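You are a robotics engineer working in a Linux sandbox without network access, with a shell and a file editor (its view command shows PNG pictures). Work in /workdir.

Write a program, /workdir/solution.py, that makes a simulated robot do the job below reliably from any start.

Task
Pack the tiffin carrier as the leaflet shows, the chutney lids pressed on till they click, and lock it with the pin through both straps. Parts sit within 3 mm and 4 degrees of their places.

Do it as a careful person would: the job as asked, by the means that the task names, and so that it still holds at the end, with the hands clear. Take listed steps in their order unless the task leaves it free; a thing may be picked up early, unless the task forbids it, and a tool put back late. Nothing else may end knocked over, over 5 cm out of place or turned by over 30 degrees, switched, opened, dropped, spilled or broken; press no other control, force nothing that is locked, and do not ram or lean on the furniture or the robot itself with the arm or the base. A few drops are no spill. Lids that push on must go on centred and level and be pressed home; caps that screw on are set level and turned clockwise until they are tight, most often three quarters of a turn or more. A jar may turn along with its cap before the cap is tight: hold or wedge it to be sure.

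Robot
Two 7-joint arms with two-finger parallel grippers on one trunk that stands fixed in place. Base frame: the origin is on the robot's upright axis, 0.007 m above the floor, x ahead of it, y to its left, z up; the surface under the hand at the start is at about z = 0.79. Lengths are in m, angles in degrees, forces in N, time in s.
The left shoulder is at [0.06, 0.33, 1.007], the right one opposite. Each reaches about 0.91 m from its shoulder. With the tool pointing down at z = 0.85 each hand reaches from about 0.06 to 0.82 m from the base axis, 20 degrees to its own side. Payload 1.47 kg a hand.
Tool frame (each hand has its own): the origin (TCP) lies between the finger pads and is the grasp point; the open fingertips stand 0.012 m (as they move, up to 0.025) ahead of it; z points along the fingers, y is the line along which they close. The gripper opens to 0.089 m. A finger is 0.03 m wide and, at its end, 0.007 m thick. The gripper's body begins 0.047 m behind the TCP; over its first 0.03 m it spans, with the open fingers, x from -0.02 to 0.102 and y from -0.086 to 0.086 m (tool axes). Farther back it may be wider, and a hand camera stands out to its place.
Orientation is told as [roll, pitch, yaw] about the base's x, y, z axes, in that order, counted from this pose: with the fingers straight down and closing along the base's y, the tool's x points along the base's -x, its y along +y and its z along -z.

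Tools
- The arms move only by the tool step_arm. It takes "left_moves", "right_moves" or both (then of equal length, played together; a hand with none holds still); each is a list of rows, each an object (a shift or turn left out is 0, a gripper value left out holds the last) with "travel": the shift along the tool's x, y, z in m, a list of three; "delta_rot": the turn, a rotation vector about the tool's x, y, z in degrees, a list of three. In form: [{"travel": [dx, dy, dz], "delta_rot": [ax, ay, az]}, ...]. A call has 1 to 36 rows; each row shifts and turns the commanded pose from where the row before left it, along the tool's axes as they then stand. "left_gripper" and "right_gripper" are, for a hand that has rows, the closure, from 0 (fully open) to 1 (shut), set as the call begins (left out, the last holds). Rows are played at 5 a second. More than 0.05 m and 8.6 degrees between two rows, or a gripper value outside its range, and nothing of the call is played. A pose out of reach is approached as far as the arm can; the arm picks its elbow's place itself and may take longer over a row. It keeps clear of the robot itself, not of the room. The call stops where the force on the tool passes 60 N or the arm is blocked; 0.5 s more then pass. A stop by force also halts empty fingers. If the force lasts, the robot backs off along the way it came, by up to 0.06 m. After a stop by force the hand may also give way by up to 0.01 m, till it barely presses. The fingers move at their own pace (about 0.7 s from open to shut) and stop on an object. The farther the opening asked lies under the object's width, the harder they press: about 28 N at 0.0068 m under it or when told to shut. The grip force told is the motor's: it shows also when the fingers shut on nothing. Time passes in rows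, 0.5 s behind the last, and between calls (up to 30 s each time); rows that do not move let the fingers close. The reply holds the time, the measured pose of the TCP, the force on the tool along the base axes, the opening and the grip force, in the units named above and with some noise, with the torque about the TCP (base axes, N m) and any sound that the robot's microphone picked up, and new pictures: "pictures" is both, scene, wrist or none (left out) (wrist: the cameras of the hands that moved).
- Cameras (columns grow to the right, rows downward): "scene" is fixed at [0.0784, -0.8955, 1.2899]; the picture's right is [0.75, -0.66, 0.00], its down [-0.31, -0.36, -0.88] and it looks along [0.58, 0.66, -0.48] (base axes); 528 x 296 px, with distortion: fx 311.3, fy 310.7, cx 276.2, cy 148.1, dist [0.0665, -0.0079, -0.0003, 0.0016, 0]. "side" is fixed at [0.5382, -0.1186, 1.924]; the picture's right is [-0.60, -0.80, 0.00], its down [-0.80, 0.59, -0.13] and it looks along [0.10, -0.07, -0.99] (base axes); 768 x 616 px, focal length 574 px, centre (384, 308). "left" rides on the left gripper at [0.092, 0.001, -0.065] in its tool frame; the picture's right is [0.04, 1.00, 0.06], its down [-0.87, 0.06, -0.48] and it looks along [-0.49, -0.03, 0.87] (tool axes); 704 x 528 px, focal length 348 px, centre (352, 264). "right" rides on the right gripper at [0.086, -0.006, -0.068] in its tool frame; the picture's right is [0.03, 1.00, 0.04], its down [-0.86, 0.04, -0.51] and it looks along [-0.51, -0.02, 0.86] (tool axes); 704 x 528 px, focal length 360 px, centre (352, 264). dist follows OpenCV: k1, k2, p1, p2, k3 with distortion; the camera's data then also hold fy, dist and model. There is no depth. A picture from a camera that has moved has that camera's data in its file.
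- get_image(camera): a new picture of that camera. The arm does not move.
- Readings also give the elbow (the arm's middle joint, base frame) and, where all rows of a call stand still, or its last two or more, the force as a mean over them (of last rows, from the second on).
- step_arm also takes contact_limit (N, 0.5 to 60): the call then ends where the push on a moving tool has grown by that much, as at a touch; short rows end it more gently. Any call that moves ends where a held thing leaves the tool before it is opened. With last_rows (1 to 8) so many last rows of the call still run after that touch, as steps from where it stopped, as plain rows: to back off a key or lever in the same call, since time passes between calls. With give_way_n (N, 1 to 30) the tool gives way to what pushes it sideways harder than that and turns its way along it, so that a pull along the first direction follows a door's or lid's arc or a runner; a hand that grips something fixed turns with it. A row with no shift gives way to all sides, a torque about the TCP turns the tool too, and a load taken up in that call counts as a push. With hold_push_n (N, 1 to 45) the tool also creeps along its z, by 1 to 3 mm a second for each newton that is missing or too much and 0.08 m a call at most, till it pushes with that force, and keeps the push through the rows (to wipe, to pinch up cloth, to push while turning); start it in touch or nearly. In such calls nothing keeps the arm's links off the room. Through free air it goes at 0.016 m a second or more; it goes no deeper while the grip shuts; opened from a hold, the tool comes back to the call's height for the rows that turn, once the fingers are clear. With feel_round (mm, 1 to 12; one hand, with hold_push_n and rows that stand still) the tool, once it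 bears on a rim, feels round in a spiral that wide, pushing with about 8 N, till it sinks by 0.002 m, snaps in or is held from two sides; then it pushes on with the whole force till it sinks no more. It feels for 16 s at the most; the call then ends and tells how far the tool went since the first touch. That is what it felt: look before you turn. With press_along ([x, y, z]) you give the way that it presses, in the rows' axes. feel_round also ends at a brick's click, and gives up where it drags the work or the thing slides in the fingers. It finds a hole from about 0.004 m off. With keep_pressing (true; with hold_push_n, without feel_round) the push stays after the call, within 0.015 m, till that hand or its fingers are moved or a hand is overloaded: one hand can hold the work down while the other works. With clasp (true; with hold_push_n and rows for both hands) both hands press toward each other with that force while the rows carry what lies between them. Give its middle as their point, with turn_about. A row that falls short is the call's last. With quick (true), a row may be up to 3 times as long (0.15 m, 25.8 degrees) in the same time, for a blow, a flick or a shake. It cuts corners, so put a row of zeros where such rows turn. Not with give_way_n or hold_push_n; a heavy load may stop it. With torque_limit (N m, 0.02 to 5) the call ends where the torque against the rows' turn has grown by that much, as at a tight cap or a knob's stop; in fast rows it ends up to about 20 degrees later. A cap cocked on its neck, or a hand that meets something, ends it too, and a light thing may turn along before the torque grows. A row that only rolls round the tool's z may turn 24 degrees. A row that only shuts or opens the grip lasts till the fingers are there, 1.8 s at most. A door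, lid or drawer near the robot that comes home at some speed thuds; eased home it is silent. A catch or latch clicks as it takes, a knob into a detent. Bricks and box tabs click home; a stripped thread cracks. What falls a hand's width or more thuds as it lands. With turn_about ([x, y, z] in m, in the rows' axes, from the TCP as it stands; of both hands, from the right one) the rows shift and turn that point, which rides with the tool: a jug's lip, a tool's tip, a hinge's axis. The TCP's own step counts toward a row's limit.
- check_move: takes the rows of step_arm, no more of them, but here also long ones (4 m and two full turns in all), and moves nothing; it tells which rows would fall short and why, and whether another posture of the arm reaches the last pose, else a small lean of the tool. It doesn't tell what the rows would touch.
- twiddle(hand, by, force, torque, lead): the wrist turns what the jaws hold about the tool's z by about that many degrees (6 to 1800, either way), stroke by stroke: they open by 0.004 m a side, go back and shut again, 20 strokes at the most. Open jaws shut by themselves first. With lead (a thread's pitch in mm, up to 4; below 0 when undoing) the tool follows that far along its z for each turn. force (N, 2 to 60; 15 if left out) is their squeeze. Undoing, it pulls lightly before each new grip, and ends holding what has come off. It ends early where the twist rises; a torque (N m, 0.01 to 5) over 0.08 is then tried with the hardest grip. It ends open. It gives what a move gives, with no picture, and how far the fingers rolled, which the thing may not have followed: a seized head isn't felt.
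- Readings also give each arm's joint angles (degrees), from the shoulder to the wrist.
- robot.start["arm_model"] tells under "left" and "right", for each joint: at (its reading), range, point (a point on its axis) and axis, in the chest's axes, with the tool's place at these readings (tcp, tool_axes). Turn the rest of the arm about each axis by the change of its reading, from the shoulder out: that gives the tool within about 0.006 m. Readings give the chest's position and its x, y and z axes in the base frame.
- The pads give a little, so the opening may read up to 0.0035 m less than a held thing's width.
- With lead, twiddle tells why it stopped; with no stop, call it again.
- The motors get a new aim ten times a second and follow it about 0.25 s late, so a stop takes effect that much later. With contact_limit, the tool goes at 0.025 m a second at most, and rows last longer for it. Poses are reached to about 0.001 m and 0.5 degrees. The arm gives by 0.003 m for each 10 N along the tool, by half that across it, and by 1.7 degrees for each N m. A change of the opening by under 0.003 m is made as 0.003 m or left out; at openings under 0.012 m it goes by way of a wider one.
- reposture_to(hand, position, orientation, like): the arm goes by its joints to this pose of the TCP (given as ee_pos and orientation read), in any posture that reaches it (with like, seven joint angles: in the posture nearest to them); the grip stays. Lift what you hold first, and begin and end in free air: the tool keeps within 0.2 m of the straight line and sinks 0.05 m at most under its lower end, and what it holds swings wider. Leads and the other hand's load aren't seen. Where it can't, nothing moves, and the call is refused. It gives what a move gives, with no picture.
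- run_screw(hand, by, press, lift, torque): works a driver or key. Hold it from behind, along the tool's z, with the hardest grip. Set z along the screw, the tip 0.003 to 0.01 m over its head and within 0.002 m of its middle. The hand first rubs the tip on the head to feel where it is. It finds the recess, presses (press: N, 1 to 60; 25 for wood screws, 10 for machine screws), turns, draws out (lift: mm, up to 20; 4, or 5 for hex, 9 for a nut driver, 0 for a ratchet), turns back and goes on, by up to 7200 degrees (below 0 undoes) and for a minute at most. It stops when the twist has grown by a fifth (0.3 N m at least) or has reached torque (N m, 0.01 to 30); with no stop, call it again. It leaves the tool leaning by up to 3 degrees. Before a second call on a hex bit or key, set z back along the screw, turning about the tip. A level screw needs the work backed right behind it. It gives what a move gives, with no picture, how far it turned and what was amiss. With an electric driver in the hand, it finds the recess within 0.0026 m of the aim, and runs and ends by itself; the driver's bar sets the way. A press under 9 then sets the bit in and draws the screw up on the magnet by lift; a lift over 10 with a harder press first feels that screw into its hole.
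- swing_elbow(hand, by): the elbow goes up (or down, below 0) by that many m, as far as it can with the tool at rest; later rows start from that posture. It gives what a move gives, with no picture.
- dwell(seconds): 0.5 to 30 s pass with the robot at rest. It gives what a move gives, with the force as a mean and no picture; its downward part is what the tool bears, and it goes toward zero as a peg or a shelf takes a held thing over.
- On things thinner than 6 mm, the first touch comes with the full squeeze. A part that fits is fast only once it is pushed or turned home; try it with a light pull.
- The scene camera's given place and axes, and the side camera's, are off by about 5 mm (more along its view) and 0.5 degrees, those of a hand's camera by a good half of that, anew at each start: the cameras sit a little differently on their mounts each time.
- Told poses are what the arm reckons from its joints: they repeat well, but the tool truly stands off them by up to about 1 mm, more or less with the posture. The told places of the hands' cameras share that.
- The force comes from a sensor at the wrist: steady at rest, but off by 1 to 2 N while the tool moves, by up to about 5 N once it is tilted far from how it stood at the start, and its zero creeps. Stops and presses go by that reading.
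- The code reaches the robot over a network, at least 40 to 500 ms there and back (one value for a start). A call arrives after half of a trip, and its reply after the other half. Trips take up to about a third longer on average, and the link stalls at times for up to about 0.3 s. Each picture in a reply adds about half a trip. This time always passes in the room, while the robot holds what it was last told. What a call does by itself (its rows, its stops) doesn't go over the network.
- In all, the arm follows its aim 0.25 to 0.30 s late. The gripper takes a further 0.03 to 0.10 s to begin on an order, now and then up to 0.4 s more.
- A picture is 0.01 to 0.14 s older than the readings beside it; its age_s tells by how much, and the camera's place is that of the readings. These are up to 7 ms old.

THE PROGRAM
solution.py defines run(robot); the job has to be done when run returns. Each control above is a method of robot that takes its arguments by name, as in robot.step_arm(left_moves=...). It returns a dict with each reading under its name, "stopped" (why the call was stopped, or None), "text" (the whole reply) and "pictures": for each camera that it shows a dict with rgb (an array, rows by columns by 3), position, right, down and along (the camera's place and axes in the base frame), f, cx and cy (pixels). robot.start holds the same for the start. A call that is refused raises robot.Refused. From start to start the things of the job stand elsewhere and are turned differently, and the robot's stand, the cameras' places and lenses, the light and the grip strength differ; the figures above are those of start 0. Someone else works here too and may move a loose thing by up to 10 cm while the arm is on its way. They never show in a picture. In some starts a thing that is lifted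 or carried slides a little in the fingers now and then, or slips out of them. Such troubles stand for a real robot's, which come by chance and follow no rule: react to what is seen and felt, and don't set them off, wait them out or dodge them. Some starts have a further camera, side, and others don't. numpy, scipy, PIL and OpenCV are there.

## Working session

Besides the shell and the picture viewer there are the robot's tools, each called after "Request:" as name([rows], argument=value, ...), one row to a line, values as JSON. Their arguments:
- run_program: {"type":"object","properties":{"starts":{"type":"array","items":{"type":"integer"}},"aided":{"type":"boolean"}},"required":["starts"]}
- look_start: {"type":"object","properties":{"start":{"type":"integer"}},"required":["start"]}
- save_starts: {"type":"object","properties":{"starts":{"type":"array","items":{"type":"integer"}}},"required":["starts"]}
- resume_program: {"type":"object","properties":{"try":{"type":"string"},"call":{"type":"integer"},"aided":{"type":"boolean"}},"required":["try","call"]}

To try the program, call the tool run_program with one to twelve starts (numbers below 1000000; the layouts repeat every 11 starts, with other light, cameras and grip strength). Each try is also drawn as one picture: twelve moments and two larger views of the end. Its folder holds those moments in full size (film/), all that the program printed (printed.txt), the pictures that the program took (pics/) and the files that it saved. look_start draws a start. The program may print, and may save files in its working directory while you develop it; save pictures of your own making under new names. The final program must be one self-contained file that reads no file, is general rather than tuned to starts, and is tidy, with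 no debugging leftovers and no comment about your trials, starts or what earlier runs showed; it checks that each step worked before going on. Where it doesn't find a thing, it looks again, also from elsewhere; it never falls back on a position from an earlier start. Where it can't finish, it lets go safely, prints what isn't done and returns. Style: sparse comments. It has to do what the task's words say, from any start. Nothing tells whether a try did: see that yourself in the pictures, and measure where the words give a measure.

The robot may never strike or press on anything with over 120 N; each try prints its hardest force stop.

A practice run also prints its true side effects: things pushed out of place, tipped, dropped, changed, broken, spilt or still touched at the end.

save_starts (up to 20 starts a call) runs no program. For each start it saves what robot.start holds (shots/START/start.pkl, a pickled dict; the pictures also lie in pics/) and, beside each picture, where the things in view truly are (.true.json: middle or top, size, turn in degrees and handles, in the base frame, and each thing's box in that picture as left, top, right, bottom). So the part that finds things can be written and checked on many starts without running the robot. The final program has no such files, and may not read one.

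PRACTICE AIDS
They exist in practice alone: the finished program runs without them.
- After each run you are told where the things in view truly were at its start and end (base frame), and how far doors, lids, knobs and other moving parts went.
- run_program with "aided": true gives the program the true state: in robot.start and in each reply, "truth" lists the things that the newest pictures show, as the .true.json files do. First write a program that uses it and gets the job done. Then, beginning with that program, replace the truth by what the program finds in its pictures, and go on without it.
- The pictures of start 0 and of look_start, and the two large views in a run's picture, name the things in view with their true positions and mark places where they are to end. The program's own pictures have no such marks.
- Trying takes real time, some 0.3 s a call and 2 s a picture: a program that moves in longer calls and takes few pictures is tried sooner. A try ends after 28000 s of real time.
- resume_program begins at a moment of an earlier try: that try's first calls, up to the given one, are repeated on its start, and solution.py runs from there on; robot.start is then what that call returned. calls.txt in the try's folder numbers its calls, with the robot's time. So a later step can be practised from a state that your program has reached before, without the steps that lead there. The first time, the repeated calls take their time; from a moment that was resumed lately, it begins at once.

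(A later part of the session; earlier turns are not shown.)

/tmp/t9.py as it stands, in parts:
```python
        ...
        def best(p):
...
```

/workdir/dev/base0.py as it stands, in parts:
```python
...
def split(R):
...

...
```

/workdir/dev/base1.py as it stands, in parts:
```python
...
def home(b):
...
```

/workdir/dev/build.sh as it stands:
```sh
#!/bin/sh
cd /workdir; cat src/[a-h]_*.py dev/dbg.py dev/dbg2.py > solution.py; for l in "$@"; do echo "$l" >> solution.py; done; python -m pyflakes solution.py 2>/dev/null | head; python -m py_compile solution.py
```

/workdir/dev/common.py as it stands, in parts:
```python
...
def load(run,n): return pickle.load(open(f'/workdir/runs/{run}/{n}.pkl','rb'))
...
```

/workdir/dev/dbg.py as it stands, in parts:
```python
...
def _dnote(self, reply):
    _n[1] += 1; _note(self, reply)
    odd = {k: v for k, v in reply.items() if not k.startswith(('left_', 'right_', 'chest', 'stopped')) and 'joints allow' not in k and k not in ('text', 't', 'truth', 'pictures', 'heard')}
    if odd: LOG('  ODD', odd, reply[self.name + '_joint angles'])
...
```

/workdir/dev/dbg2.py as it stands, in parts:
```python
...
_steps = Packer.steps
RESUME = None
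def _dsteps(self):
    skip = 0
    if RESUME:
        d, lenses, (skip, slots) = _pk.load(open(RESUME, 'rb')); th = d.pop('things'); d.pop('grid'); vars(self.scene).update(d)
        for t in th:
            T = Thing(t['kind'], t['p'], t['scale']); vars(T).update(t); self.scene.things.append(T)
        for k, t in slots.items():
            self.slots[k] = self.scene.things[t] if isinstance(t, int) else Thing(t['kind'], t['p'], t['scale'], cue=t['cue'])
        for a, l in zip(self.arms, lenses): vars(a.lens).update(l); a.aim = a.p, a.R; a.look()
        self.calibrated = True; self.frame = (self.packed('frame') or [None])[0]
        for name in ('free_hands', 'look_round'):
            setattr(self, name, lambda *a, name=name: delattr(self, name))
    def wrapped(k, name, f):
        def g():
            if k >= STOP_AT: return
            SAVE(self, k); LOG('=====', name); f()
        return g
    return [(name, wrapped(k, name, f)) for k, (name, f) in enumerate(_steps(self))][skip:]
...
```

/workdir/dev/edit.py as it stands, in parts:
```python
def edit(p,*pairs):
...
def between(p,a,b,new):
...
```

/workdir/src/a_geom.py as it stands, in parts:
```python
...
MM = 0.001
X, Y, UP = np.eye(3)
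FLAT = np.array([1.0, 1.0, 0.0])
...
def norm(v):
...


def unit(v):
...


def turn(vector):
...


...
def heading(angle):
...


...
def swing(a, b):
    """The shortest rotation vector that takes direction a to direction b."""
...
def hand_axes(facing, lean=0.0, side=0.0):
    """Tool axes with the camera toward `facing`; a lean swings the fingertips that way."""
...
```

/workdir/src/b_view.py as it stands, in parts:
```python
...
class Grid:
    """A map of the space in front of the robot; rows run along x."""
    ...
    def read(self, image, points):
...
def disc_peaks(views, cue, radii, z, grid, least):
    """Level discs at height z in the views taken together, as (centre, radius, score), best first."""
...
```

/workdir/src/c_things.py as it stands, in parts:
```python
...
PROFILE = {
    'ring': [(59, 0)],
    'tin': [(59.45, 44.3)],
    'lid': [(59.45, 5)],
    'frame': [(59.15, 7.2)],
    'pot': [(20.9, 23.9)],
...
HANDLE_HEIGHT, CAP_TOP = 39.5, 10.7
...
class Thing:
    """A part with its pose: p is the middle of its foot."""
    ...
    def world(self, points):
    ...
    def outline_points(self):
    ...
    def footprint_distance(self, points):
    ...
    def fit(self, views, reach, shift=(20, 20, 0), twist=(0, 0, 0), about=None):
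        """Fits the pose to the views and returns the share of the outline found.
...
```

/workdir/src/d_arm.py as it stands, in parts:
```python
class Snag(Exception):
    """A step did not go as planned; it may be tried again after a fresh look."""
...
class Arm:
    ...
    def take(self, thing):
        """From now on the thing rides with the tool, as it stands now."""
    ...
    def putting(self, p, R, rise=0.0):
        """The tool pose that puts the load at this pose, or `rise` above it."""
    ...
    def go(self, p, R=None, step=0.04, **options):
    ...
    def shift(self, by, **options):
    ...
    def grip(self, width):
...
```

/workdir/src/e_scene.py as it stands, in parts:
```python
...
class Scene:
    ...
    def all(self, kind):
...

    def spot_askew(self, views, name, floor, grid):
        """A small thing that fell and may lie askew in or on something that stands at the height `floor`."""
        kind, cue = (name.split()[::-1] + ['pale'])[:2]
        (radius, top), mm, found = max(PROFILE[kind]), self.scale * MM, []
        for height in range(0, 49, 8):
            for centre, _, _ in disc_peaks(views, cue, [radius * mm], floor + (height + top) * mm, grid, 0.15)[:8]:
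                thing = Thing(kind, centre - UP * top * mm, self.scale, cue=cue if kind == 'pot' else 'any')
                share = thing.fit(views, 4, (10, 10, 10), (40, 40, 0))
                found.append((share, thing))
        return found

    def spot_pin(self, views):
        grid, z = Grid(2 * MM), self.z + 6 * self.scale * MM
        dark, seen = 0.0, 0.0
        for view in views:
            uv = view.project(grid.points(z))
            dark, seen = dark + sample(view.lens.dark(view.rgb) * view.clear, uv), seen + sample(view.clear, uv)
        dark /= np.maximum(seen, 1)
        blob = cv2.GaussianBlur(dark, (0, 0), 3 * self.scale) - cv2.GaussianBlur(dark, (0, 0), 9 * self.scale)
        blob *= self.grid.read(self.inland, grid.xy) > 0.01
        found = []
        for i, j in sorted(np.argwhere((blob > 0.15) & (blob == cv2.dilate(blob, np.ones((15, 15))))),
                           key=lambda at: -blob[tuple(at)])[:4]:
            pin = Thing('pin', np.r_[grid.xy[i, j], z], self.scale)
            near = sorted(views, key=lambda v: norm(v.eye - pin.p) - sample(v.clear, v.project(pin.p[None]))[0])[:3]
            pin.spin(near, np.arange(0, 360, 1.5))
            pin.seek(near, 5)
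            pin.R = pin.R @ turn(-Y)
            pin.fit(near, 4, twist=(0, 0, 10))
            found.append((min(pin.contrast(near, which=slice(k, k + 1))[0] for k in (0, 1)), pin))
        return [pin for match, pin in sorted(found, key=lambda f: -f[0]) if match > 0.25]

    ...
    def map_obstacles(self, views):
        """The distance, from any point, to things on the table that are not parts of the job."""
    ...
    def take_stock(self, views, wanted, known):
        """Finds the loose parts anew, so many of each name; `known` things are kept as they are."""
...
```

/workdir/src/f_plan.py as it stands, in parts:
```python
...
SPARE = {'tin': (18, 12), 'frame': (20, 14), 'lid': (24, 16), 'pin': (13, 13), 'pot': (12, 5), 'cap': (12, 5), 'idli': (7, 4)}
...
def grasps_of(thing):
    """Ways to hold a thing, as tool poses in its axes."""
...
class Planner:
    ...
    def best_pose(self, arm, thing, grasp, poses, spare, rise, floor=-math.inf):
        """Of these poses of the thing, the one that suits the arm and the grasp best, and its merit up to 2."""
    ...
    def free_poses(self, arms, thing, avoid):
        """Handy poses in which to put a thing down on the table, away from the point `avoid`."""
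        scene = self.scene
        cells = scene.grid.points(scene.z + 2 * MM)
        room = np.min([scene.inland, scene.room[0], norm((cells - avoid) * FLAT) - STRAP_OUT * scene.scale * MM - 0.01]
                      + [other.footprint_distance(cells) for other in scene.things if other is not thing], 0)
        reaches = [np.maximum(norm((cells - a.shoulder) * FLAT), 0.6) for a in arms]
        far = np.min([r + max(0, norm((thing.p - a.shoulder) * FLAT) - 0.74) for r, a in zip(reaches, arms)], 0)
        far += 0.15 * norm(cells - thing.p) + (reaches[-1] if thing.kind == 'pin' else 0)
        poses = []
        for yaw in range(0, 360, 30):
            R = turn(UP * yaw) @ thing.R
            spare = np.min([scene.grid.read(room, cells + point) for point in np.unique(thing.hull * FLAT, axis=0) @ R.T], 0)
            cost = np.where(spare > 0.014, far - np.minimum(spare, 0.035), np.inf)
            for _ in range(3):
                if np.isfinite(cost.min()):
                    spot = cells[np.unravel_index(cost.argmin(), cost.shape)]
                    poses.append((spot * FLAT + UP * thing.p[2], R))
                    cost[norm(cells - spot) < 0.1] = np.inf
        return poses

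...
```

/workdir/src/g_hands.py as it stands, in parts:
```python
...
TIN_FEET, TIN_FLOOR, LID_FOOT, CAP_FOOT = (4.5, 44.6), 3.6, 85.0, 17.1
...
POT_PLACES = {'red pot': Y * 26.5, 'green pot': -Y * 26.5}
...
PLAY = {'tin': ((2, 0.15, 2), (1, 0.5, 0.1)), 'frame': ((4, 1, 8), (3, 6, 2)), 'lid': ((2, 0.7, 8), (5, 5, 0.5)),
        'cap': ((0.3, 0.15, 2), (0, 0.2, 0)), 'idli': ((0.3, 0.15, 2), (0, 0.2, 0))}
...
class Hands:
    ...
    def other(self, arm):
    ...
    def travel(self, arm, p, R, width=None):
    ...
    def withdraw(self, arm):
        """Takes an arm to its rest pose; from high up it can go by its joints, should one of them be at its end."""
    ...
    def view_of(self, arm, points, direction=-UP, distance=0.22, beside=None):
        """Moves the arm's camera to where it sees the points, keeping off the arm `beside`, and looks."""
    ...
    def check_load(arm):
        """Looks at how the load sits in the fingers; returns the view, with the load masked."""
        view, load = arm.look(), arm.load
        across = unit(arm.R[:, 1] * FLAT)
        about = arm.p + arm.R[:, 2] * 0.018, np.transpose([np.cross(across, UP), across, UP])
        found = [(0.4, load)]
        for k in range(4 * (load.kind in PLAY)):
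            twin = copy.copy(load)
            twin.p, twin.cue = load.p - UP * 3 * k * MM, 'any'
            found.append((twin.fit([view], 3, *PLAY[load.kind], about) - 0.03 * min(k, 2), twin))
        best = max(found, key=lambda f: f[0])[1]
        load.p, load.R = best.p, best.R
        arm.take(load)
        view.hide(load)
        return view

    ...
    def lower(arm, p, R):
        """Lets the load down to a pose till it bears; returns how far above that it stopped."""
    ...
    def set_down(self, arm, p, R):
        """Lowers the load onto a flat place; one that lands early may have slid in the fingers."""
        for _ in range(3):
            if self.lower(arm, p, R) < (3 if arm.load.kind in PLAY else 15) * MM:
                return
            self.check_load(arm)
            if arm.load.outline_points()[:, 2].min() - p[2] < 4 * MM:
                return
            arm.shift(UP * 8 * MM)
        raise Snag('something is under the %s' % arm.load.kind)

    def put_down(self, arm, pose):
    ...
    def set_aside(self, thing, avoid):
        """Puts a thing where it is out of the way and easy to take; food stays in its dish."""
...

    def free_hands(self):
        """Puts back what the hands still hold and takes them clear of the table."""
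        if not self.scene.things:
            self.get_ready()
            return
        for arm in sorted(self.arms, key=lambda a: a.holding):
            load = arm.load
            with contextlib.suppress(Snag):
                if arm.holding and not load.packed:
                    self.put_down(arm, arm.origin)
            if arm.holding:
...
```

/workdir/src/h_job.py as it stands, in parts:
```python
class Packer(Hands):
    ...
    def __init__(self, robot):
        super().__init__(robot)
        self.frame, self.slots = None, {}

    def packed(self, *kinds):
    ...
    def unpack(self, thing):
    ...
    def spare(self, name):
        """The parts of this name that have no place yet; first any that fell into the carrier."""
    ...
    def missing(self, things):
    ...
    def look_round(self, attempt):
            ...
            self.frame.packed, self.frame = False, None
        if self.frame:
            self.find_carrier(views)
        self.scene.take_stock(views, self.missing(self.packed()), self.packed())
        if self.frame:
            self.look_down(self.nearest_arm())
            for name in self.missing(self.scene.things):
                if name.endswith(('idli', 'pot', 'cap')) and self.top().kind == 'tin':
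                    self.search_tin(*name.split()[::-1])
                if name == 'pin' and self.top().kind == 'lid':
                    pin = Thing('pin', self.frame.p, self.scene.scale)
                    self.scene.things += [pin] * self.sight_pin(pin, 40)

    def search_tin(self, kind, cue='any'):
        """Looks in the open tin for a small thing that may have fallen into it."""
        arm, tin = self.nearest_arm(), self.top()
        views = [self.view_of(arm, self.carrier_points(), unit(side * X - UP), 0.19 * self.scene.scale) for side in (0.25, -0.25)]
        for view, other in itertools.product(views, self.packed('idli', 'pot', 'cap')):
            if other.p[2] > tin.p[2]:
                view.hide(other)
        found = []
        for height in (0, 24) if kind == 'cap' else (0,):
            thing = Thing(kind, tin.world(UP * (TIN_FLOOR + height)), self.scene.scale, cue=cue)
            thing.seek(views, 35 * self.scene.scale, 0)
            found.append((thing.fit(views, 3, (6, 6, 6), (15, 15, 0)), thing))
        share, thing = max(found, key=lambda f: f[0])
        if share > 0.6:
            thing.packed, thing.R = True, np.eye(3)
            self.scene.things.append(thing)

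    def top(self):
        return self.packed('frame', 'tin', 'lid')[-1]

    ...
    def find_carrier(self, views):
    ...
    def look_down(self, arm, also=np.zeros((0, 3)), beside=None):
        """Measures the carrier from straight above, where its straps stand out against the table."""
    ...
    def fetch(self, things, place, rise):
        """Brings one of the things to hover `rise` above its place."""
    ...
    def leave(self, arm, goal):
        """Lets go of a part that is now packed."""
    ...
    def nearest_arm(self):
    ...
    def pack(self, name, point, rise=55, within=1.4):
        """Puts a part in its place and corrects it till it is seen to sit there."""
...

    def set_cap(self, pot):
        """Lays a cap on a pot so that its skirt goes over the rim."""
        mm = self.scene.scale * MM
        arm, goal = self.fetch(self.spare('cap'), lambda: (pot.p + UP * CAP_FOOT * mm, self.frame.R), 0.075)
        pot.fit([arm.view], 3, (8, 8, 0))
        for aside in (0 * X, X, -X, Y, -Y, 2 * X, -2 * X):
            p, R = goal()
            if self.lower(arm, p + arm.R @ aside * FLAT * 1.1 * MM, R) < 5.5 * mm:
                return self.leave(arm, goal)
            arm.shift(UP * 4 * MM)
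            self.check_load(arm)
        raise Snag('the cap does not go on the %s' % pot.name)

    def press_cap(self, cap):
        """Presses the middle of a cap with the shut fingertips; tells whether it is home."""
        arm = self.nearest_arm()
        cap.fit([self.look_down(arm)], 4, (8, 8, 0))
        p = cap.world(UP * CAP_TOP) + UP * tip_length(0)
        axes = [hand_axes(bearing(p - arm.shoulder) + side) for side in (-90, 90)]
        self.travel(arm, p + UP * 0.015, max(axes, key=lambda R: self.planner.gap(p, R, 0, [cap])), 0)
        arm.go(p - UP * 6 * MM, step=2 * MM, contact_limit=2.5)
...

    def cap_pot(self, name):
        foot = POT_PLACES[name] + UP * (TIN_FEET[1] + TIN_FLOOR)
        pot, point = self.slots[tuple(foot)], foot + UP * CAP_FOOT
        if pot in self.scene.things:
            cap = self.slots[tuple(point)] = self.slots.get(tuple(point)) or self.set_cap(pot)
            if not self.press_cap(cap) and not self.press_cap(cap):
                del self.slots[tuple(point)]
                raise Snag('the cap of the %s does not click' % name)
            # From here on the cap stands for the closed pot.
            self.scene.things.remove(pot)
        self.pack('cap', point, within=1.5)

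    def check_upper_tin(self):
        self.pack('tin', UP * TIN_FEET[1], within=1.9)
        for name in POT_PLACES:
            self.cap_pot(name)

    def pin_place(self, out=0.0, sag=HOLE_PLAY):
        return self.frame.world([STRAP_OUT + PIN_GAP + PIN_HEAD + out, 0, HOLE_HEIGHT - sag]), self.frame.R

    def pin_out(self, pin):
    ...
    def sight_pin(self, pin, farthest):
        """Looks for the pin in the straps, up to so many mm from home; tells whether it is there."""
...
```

```bash
cd /workdir && cat > /tmp/e.py <<'EOF'
exec(open('/workdir/dev/edit.py').read())
between('src/e_scene.py', "    def spot_askew", "    def spot_pin", '''    def spot_askew(self, views, name, floor, grid):
        """Small things that may lie askew on others, a little above the height `floor`, best first."""
        kind, cue = (name.split()[::-1] + ['pale'])[:2]
        (radius, top), mm, found, best = max(PROFILE[kind]), self.scale * MM, [], []
        for height in range(0, 49, 8):
            for centre, _, _ in disc_peaks(views, cue, [radius * mm], floor + (height + top) * mm, grid, 0.15)[:8]:
                for tilt in (0, 40):
                    thing = Thing(kind, centre - UP * top * mm, self.scale, cue=cue if kind == 'pot' else 'any')
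                    found.append((thing.fit(views, 4, (10, 10, 10), (tilt, tilt, 0)) - tilt / 600, thing))
        for share, thing in sorted(found, key=lambda f: -f[0]):
            new = all(norm(thing.p - t.p) > (9 if t.kind == kind else 20) * mm for t in self.all('idli') + self.all('cap'))
            if share > 0.55 and new and self.grid.read(self.inland, thing.p) > -0.04:
                best += [thing] * all(norm(thing.p - t.p) > 0.05 for t in best)
        return best

''')
between('src/h_job.py', "        if self.frame:\n            self.find_carrier(views)", "    def top(self):", '''        if self.frame:
            self.find_carrier(views)
        known = [t for t in self.packed() if t is self.frame or t in self.slots.values()]
        self.scene.take_stock(views, self.missing(known), known)
        if self.frame:
            self.look_down(self.nearest_arm())
            for name in self.missing(self.scene.things):
                self.scene.things += self.search(name, views)
                self.scene.map_obstacles(views)

    def search(self, name, views):
        """Looks closely for a small thing that is not on the bare table: in the carrier, and on the other things."""
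        top, size = self.top(), self.scene.scale
        if name == 'pin' and top.kind == 'lid':
            pin = Thing('pin', top.p, size)
            return [pin] * self.sight_pin(pin, 40)
        if not name.endswith(('idli', 'pot', 'cap')):
            return []
        glimpsed = self.scene.spot_askew(views, name, self.scene.z, Grid(2 * MM))[:2]
        for spot in [top] * (top.kind == 'tin') + glimpsed + [t for t in self.scene.all('tin') if not t.packed]:
            arm = min(self.arms, key=lambda a: norm(a.shoulder - spot.p))
            self.withdraw(self.other(arm))
            closer = [self.view_of(arm, spot.outline_points(), unit(0.3 * heading(a) - UP), 0.19 * size) for a in (0, 120, 240)]
            floor = top.p[2] if spot is top else self.scene.z
            for thing in self.scene.spot_askew(closer, name, floor, Grid(1.5 * MM, spot.p[:2] - 0.11, spot.p[:2] + 0.11)):
                thing.packed = top.footprint_distance(thing.p) < 0
                return [thing]
        return []

''')
between('src/h_job.py', "    def set_cap(self, pot):", "        p = cap.world(UP * CAP_TOP)", '''    def set_cap(self, pot):
        """Lays a cap on a pot so that its skirt goes over the rim; one that nowhere sinks on is upside down."""
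        mm = self.scene.scale * MM
        arm, goal = self.fetch(self.spare('cap'), lambda: (pot.p + UP * CAP_FOOT * mm, self.frame.R), 0.075)
        pot.fit([arm.view], 3, (8, 8, 0))
        for aside in (0 * X, X, -X, Y, -Y, 2 * X, -2 * X):
            p, R = goal()
            if self.lower(arm, p + arm.R @ aside * FLAT * 1.1 * MM, R) < 4.3 * mm:
                return self.leave(arm, goal)
            arm.shift(UP * 4 * MM)
            self.check_load(arm)
        self.turn_over(arm, self.frame.p)
        raise Snag('the cap did not go on the %s' % pot.name)

    def press_cap(self, cap, pot):
        """Presses the middle of a cap, if it is seen to sit centred, with the shut fingertips; tells whether it is home."""
        arm = self.nearest_arm()
        if cap.fit([self.look_down(arm)], 4, (8, 8, 0)) < 0.55 or norm((cap.p - pot.p) * FLAT) > 5 * MM:
            return False
''')
between('src/h_job.py', "    def cap_pot(self, name):", "    def check_upper_tin", '''    def cap_pot(self, name):
        foot = POT_PLACES[name] + UP * (TIN_FEET[1] + TIN_FLOOR)
        point = foot + UP * CAP_FOOT
        if name not in self.closed:
            if tuple(point) not in self.slots:
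                for cap in [t for t in self.spare('cap') if t.cue == 'any']:
                    self.set_aside(cap, self.frame.p)
                    cap.packed, cap.cue = False, 'solid'
                self.pack(name, foot, within=1.9)
                self.slots[tuple(point)] = self.set_cap(self.slots[tuple(foot)])
            cap, pot = self.slots[tuple(point)], self.slots[tuple(foot)]
            if not self.press_cap(cap, pot) and not self.press_cap(cap, pot):
                self.unpack(cap)
                raise Snag('the cap of the %s does not click' % name)
            # From here on the cap stands for the closed pot.
            self.scene.things.remove(pot)
            self.closed.add(name)
        self.pack('cap', point, within=1.5)

''')
edit('src/h_job.py', "self.frame, self.slots = None, {}", "self.frame, self.slots, self.closed = None, {}, set()")
edit('src/f_plan.py', "            R = turn(UP * yaw) @ thing.R\n", "            R = turn(UP * (yaw + thing.yaw))\n",
 "poses.append((spot * FLAT + UP * thing.p[2], R))", "poses.append((spot * FLAT + UP * (thing.p[2] if thing.kind == 'pin' else scene.z), R))")
edit('src/g_hands.py', """        load.p, load.R = best.p, best.R
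""", """        if best is load and load.kind == 'cap':
            raise Snag('the cap is not to be seen between the fingertips')
        load.p, load.R = best.p, best.R
""", "< (3 if arm.load.kind in PLAY else 15) * MM", "< {'cap': 9, 'pot': 15, 'pin': 15}.get(arm.load.kind, 3) * MM",
"    def free_hands(self):", '''    def turn_over(self, giver, avoid):
        """Passes a cap to the other hand, fingertips to fingertips, which lays it on the table the other way up."""
        cap, taker = giver.load, self.other(giver)
        grasp, (come, leave), across = grasps_of(cap)[0], SPARE['cap'], Y * giver.side
        axes = hand_axes(-90 * giver.side, 90) @ giver.hold[1]
        self.travel(giver, *giver.putting(X * 0.56 + UP * (self.scene.z + 0.28), turn(swing(axes[:, 2], across)) @ axes))
        R = hand_axes(0, 0, -90 * giver.side)
        pose = cap.world(UP * CAP_TOP), R @ grasp.R.T
        p = pose[0] + pose[1] @ grasp.p
        self.travel(taker, p - 0.06 * across, R, grasp.width + come * MM)
        taker.go(p, contact_limit=3)
        taker.grip(0)
        if taker.width < grasp.width - 4 * MM or norm(taker.p - p) > 4 * MM:
            taker.grip(grasp.width + come * MM)
            taker.shift(-0.1 * across)
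            raise Snag('the other hand missed the cap')
        giver.load, (cap.p, cap.R) = None, pose
        taker.take(cap)
        taker.origin = giver.origin
        giver.grip(grasp.width + come * MM)
        giver.shift(0.1 * across)
        self.withdraw(giver)
        place = self.planner.best_pose(taker, cap, grasp, self.planner.free_poses([taker], cap, avoid), leave, 0.03)[1]
        if not place:
            raise Snag('there is no room for the cap')
        self.put_down(taker, place)

    def free_hands(self):''')
edit('dev/dbg2.py', "        for name in ('free_hands', 'look_round'):\n", "        HOOK(self)\n        for name in ('free_hands', 'look_round') * SKIP_LOOK:\n", "RESUME = None\n", "RESUME = None; SKIP_LOOK = True; HOOK = lambda job: 0\n",
 "        self.calibrated = True;", "        self.closed = {t.name for t in self.slots.values() if t not in self.scene.things}; self.calibrated = True;")
edit('dev/dbg.py', "and 'joints allow' not in k", "and 'joints allow' not in k and 'so far' not in k")
EOF
python /tmp/e.py; python - <<'EOF'
exec(open('/workdir/dev/common.py').read())
for s in (1,-1): print(s,hand_axes(-90*s,90).round(2).T.tolist(),hand_axes(0,0,-90*s).round(2).T.tolist())
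EOF
ls runs/022_start72/state* runs/022_start69/state* | xargs -n1 basename | xargs
```

```text
1 [[-0.0, -0.0, 1.0], [-1.0, 0.0, 0.0], [-0.0, -1.0, -0.0]] [[1.0, -0.0, 0.0], [-0.0, -0.0, 1.0], [-0.0, -1.0, -0.0]]
-1 [[0.0, 0.0, 1.0], [1.0, -0.0, 0.0], [0.0, 1.0, -0.0]] [[1.0, -0.0, 0.0], [-0.0, -0.0, -1.0], [0.0, 1.0, -0.0]]
state103.pkl state126.pkl state190.pkl state214.pkl state234.pkl state253.pkl state292.pkl state323.pkl state351.pkl state379.pkl state406.pkl state434.pkl state462.pkl state107.pkl state138.pkl state203.pkl state226.pkl state247.pkl state266.pkl state340.pkl state369.pkl state397.pkl state423.pkl state449.pkl state475.pkl
```

```bash
cd /workdir && wc -l src/*.py && cat src/g_hands.py
```

```text
   96 src/a_geom.py
  183 src/b_view.py
  260 src/c_things.py
  173 src/d_arm.py
  155 src/e_scene.py
  217 src/f_plan.py
  291 src/g_hands.py
  423 src/h_job.py
 1798 total


# Where the leaflet puts things, in mm at scale 1: x runs to the right-hand strap, y away from the reader.
TIN_FEET, TIN_FLOOR, LID_FOOT, CAP_FOOT = (4.5, 44.6), 3.6, 85.0, 17.1
IDLI_PLACES = [heading(a) * 28 for a in (90, 210, 330)]
POT_PLACES = {'red pot': Y * 26.5, 'green pot': -Y * 26.5}
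# The gap behind the pin's head; how far out the pin is before the first strap, in it, before the second and in that.
PIN_GAP, PIN_CLEAR, PIN_STAGES = 3.7, 153, (131, 22, 7)
HARDEST_PRESS = 51
MOST_SNAGS = 12
FREE_HEIGHT, MOST_WOUND = 1.14, 70
PARTS = collections.Counter({'frame': 1, 'tin': 2, 'lid': 1, 'dish': 1, 'red pot': 1, 'green pot': 1, 'cap': 2, 'pin': 1, 'idli': 3})
# How a load may shift (mm) and turn (degrees): along the pads, across them and upward. Pots and the pin mirror too much for that.
PLAY = {'tin': ((2, 0.15, 2), (1, 0.5, 0.1)), 'frame': ((4, 1, 8), (3, 6, 2)), 'lid': ((2, 0.7, 8), (5, 5, 0.5)),
        'cap': ((0.3, 0.15, 2), (0, 0.2, 0)), 'idli': ((0.3, 0.15, 2), (0, 0.2, 0))}
SURVEY = ((0.44, 0.52, 1.22, 0, 46), (0.66, 0.38, 1.2, 0, 24), (0.62, 0.06, 1.2, -15, 27), (0.45, 0.16, 1.22, -10, 46))


class Hands:
    """Looking, picking up and putting down."""

    def __init__(self, robot):
        readings = dict(robot.start)
        self.arms = [Arm(robot, readings, name) for name in ('left', 'right')]
        self.scene = Scene()
        self.planner = Planner(self.scene)
        self.calibrated = False

    def other(self, arm):
        return self.arms[arm is self.arms[0]]

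    @staticmethod
    def rest_pose(arm):
        return np.array([0.40, 0.46 * arm.side, 1.22]), hand_axes(15 * arm.side, 20)

    def travel(self, arm, p, R, width=None):
        for _ in range(2):
            if self.scene.things:
                stopped = arm.play(self.planner.route(arm, p, R, arm.width if width is None else width), width)
            else:
                stopped = arm.go(p, R, width=width)
            if stopped:
                raise Snag('the %s arm was stopped: %s' % (arm.name, stopped))
            if norm(arm.p - p) < 0.012:
                return
        raise Snag('the %s arm does not reach' % arm.name)

    def withdraw(self, arm):
        """Takes an arm to its rest pose; from high up it can go by its joints, should one of them be at its end."""
        p, R = self.rest_pose(arm)
        try:
            if norm(arm.p - p) > 0.02:
                self.travel(arm, p, R)
        except Snag:
            if arm.p[2] < FREE_HEIGHT:
                raise
        if arm.wound > 12 or norm(arm.p - p) > 0.02:
            arm.unwind(p, R)

    def approach(self, arm, p, R, width=None):
        """Takes an empty hand to a pose, anew from its rest pose if the shoulder winds up on the way."""
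        self.travel(arm, p, R, width)
        if arm.wound > MOST_WOUND:
            self.withdraw(arm)
            self.travel(arm, p, R, width)

    def get_ready(self):
        for arm in self.arms:
            arm.play([(arm.p * FLAT + UP * max(FREE_HEIGHT, arm.p[2]), arm.R)])
        for arm in sorted(self.arms, key=lambda a: -a.side * a.p[1]):
            arm.unwind(*self.rest_pose(arm))

    def sweep(self, offset=0.0):
        """Pictures of the whole table from both hands."""
        views = []
        for arm in self.arms:
            self.withdraw(self.other(arm))
            for x, y, z, facing, lean in SURVEY:
                R = hand_axes(facing * arm.side, lean)
                self.travel(arm, arm.within_reach(np.array([x - offset, (y + offset) * arm.side, z]), R), R, 0.014)
                views.append(arm.look())
            arm.lens.learn_table(views[-len(SURVEY):])
        return views

    def learn_cameras(self, views):
        """Finds how the cameras truly sit, by looking at the rims from all sides."""
        rings = carrier_rings(views)
        self.scene.gauge(rings)
        self.scene.take_stock(views, PARTS, [])
        closer = []
        for arm in self.arms[::-1]:
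            self.withdraw(self.other(arm))
            ring = min(rings, key=lambda r: norm(r.p - arm.shoulder))
            rim = ring.world(heading(np.arange(0, 360, 15)) * 59)
            for facing, lean in ((-130, -5), (-45, 30), (50, 0), (135, 25)):
                axes = [hand_axes(bearing(ring.p - arm.shoulder) + facing, lean - less) for less in (0, 15, 30)]
                self.travel(arm, *self.planner.viewpoint(arm, rim, axes, axes[0] @ unit(UP - 0.4 * X), 0.27), OPEN)
                closer.append(arm.look())
        calibrate(views + closer, rings)
        self.scene.gauge(rings)
        for arm in self.arms:
            arm.aim = arm.p, arm.R
        self.calibrated = True

    def view_of(self, arm, points, direction=-UP, distance=0.22, beside=None):
        """Moves the arm's camera to where it sees the points, keeping off the arm `beside`, and looks."""
        toward = bearing(points.mean(0) - arm.shoulder)
        axes = [arm.R] + [hand_axes(toward + a, lean) for a in range(-150, 151, 30) for lean in (-20, 0, 15, 30, 45)]
        self.approach(arm, *self.planner.viewpoint(arm, points, axes, direction, distance, beside))
        view = arm.look()
        for box in finger_boxes(beside.width) + HAND_BOXES if beside else []:
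            view.paint(view.clear, corners(box) @ beside.R.T + beside.p, 0, 4)
        return view

    @staticmethod
    def refit(thing, view):
        """Corrects the place of a thing that should be about where it was last seen."""
        found = []
        for span in (3, 14):
            twin = copy.copy(thing)
            twin.seek([view], span)
            share = twin.fit([view], 3, twist=(0, 0, 10 * (thing.kind in BOXES)))
            if 0.15 < share < 0.5:
                # Where the table is not behind it, its outline is an edge all the same.
                twin.cue = 'any'
                share = min(twin.fit([view], 1.2, (1, 1, 0)) - 0.1, 0.5)
            found.append((share, twin))
        share, twin = max(found, key=lambda f: f[0])
        if share >= 0.5:
            thing.p, thing.R = twin.p, twin.R
        return share >= 0.5

    def resight(self, thing, view):
        if not self.refit(thing, view):
            raise Snag('the %s is not where it was' % thing.kind)

    def pick(self, thing, plan, lift=0.012):
        arm, grasp, (_, axes), _ = plan
        axes = thing.R.T @ axes
        opening = grasp.width + SPARE[thing.kind][thing.packed] * MM
        self.withdraw(self.other(arm))

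        def pose(rise=0.0):
            return thing.p + thing.R @ axes @ grasp.p + UP * rise, thing.R @ axes @ grasp.R

        rise = 0.11 if thing.kind in ('tin', 'lid') else 0.08
        p, R = pose(rise)
        self.approach(arm, arm.within_reach(p - R[:, 1] * R[2, 1] * rise, R), R, opening)
        self.resight(thing, arm.look())
        self.travel(arm, *pose(min(thing.hull[:, 2].max(), 0.035) + 0.01))
        if copy.copy(thing).fit([arm.look()], 2, (3, 3, 0)) < 0.25:
            raise Snag('the %s is not where it was' % thing.kind)
        if thing.kind == 'pin':
            self.refit(thing, arm.view)
        if arm.go(*pose(), contact_limit=3) and arm.p[2] > pose()[0][2] + 2.5 * MM:
            raise Snag('the fingers met something at the %s' % thing.kind)
        if thing.kind == 'idli':
            arm.grip(grasp.width - 3 * MM)
            if arm.squeeze < 2:
                arm.grip(grasp.width + 2 * MM)
                arm.grip(grasp.width - 4 * MM)
            held = arm.squeeze > 0.8
        else:
            arm.grip(grasp.width - 6 * MM if thing.kind == 'pot' else 0)
            held = arm.squeeze > 5 and -min(4 * MM, 0.6 * grasp.width) < arm.width - grasp.width < 3 * MM
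        if not held:
            arm.grip(opening)
            raise Snag('the fingers missed the %s' % thing.kind)
        thing.p, thing.R = thing.p + arm.R[:, 1] * (arm.R[:, 1] @ (arm.p - pose()[0])), thing.R @ axes
        arm.take(thing)
        arm.shift(UP * lift)
        return arm

    @staticmethod
    def check_load(arm):
        """Looks at how the load sits in the fingers; returns the view, with the load masked."""
        view, load = arm.look(), arm.load
        across = unit(arm.R[:, 1] * FLAT)
        about = arm.p + arm.R[:, 2] * 0.018, np.transpose([np.cross(across, UP), across, UP])
        found = [(0.4, load)]
        for k in range(4 * (load.kind in PLAY)):
            twin = copy.copy(load)
            twin.p, twin.cue = load.p - UP * 3 * k * MM, 'any'
            found.append((twin.fit([view], 3, *PLAY[load.kind], about) - 0.03 * min(k, 2), twin))
        best = max(found, key=lambda f: f[0])[1]
        if best is load and load.kind == 'cap':
            raise Snag('the cap is not to be seen between the fingertips')
        load.p, load.R = best.p, best.R
        arm.take(load)
        view.hide(load)
        return view

    @staticmethod
    def lower(arm, p, R):
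        """Lets the load down to a pose till it bears; returns how far above that it stopped."""
        kind = arm.load.kind
        limit = 4 if kind in ('tin', 'lid', 'frame') else 2.5
        p, R = arm.putting(p, R)
        near = p + UP * {'cap': 11, 'idli': 4, 'pot': 4}.get(kind, 8) * arm.load.scale * MM
        if arm.p[2] < near[2] + 2 * MM or not arm.go(near, R, contact_limit=limit):
            arm.go(near, R)
            arm.go(p - UP * (0.5 if kind == 'idli' else 7) * MM, R, step=2 * MM, contact_limit=limit)
        return arm.p[2] - p[2]

    @staticmethod
    def let_go(arm):
        load, arm.load = arm.load, None
        arm.grip(grasps_of(load)[0].width + SPARE[load.kind][1] * MM)
        arm.go(arm.within_reach(arm.p + UP * 0.045, arm.R), step=0.015)

    def set_down(self, arm, p, R):
        """Lowers the load onto a flat place; one that lands early may have slid in the fingers."""
        for _ in range(3):
            if self.lower(arm, p, R) < {'cap': 9, 'pot': 15, 'pin': 15}.get(arm.load.kind, 3) * MM:
                return
            self.check_load(arm)
            if arm.load.outline_points()[:, 2].min() - p[2] < 4 * MM:
                return
            arm.shift(UP * 8 * MM)
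        raise Snag('something is under the %s' % arm.load.kind)

    def put_down(self, arm, pose):
        thing = arm.load
        self.travel(arm, *arm.putting(*pose, 0.03))
        self.check_load(arm)
        self.set_down(arm, *pose)
        self.let_go(arm)
        thing.p, thing.R = pose

    def move(self, thing, poses):
        """Takes a thing to one of these poses, if a hand can."""
        plan = self.planner.choose(self.arms, thing, poses, 0.03)
        if plan:
            self.put_down(self.pick(thing, plan), plan[3])
        return bool(plan)

    def set_aside(self, thing, avoid):
        """Puts a thing where it is out of the way and easy to take; food stays in its dish."""
        dishes = [dish for dish in self.scene.all('dish') if dish.footprint_distance(thing.p) < 0]
        if dishes:
            poses = alike(thing.kind, dishes[0].p * FLAT + UP * thing.p[2], thing.R)
        else:
            poses = self.planner.free_poses(self.arms, thing, avoid)
        if not self.move(thing, poses):
            raise Snag('the %s cannot be got at' % thing.kind)

    def turn_over(self, giver, avoid):
        """Passes a cap to the other hand, fingertips to fingertips, which lays it on the table the other way up."""
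        cap, taker = giver.load, self.other(giver)
        grasp, (come, leave), across = grasps_of(cap)[0], SPARE['cap'], Y * giver.side
        axes = hand_axes(-90 * giver.side, 90) @ giver.hold[1]
        self.travel(giver, *giver.putting(X * 0.56 + UP * (self.scene.z + 0.28), turn(swing(axes[:, 2], across)) @ axes))
        R = hand_axes(0, 0, -90 * giver.side)
        pose = cap.world(UP * CAP_TOP), R @ grasp.R.T
        p = pose[0] + pose[1] @ grasp.p
        self.travel(taker, p - 0.06 * across, R, grasp.width + come * MM)
        taker.go(p, contact_limit=3)
        taker.grip(0)
        if taker.width < grasp.width - 4 * MM or norm(taker.p - p) > 4 * MM:
            taker.grip(grasp.width + come * MM)
            taker.shift(-0.1 * across)
            raise Snag('the other hand missed the cap')
        giver.load, (cap.p, cap.R) = None, pose
        taker.take(cap)
        taker.origin = giver.origin
        giver.grip(grasp.width + come * MM)
        giver.shift(0.1 * across)
        self.withdraw(giver)
        place = self.planner.best_pose(taker, cap, grasp, self.planner.free_poses([taker], cap, avoid), leave, 0.03)[1]
        if not place:
            raise Snag('there is no room for the cap')
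        self.put_down(taker, place)

    def free_hands(self):
        """Puts back what the hands still hold and takes them clear of the table."""
        if not self.scene.things:
            self.get_ready()
            return
        for arm in sorted(self.arms, key=lambda a: a.holding):
            load = arm.load
            with contextlib.suppress(Snag):
                if arm.holding and not load.packed:
                    self.put_down(arm, arm.origin)
            if arm.holding:
                arm.go(arm.p * FLAT + UP * self.scene.z, contact_limit=3)
            if arm.load:
                self.let_go(arm)
            if load and load.packed:
                load.p, load.R = arm.origin
            arm.go(arm.within_reach(arm.p * FLAT + UP * max(arm.p[2], self.scene.z + 0.2), arm.R))
            self.withdraw(arm)
```

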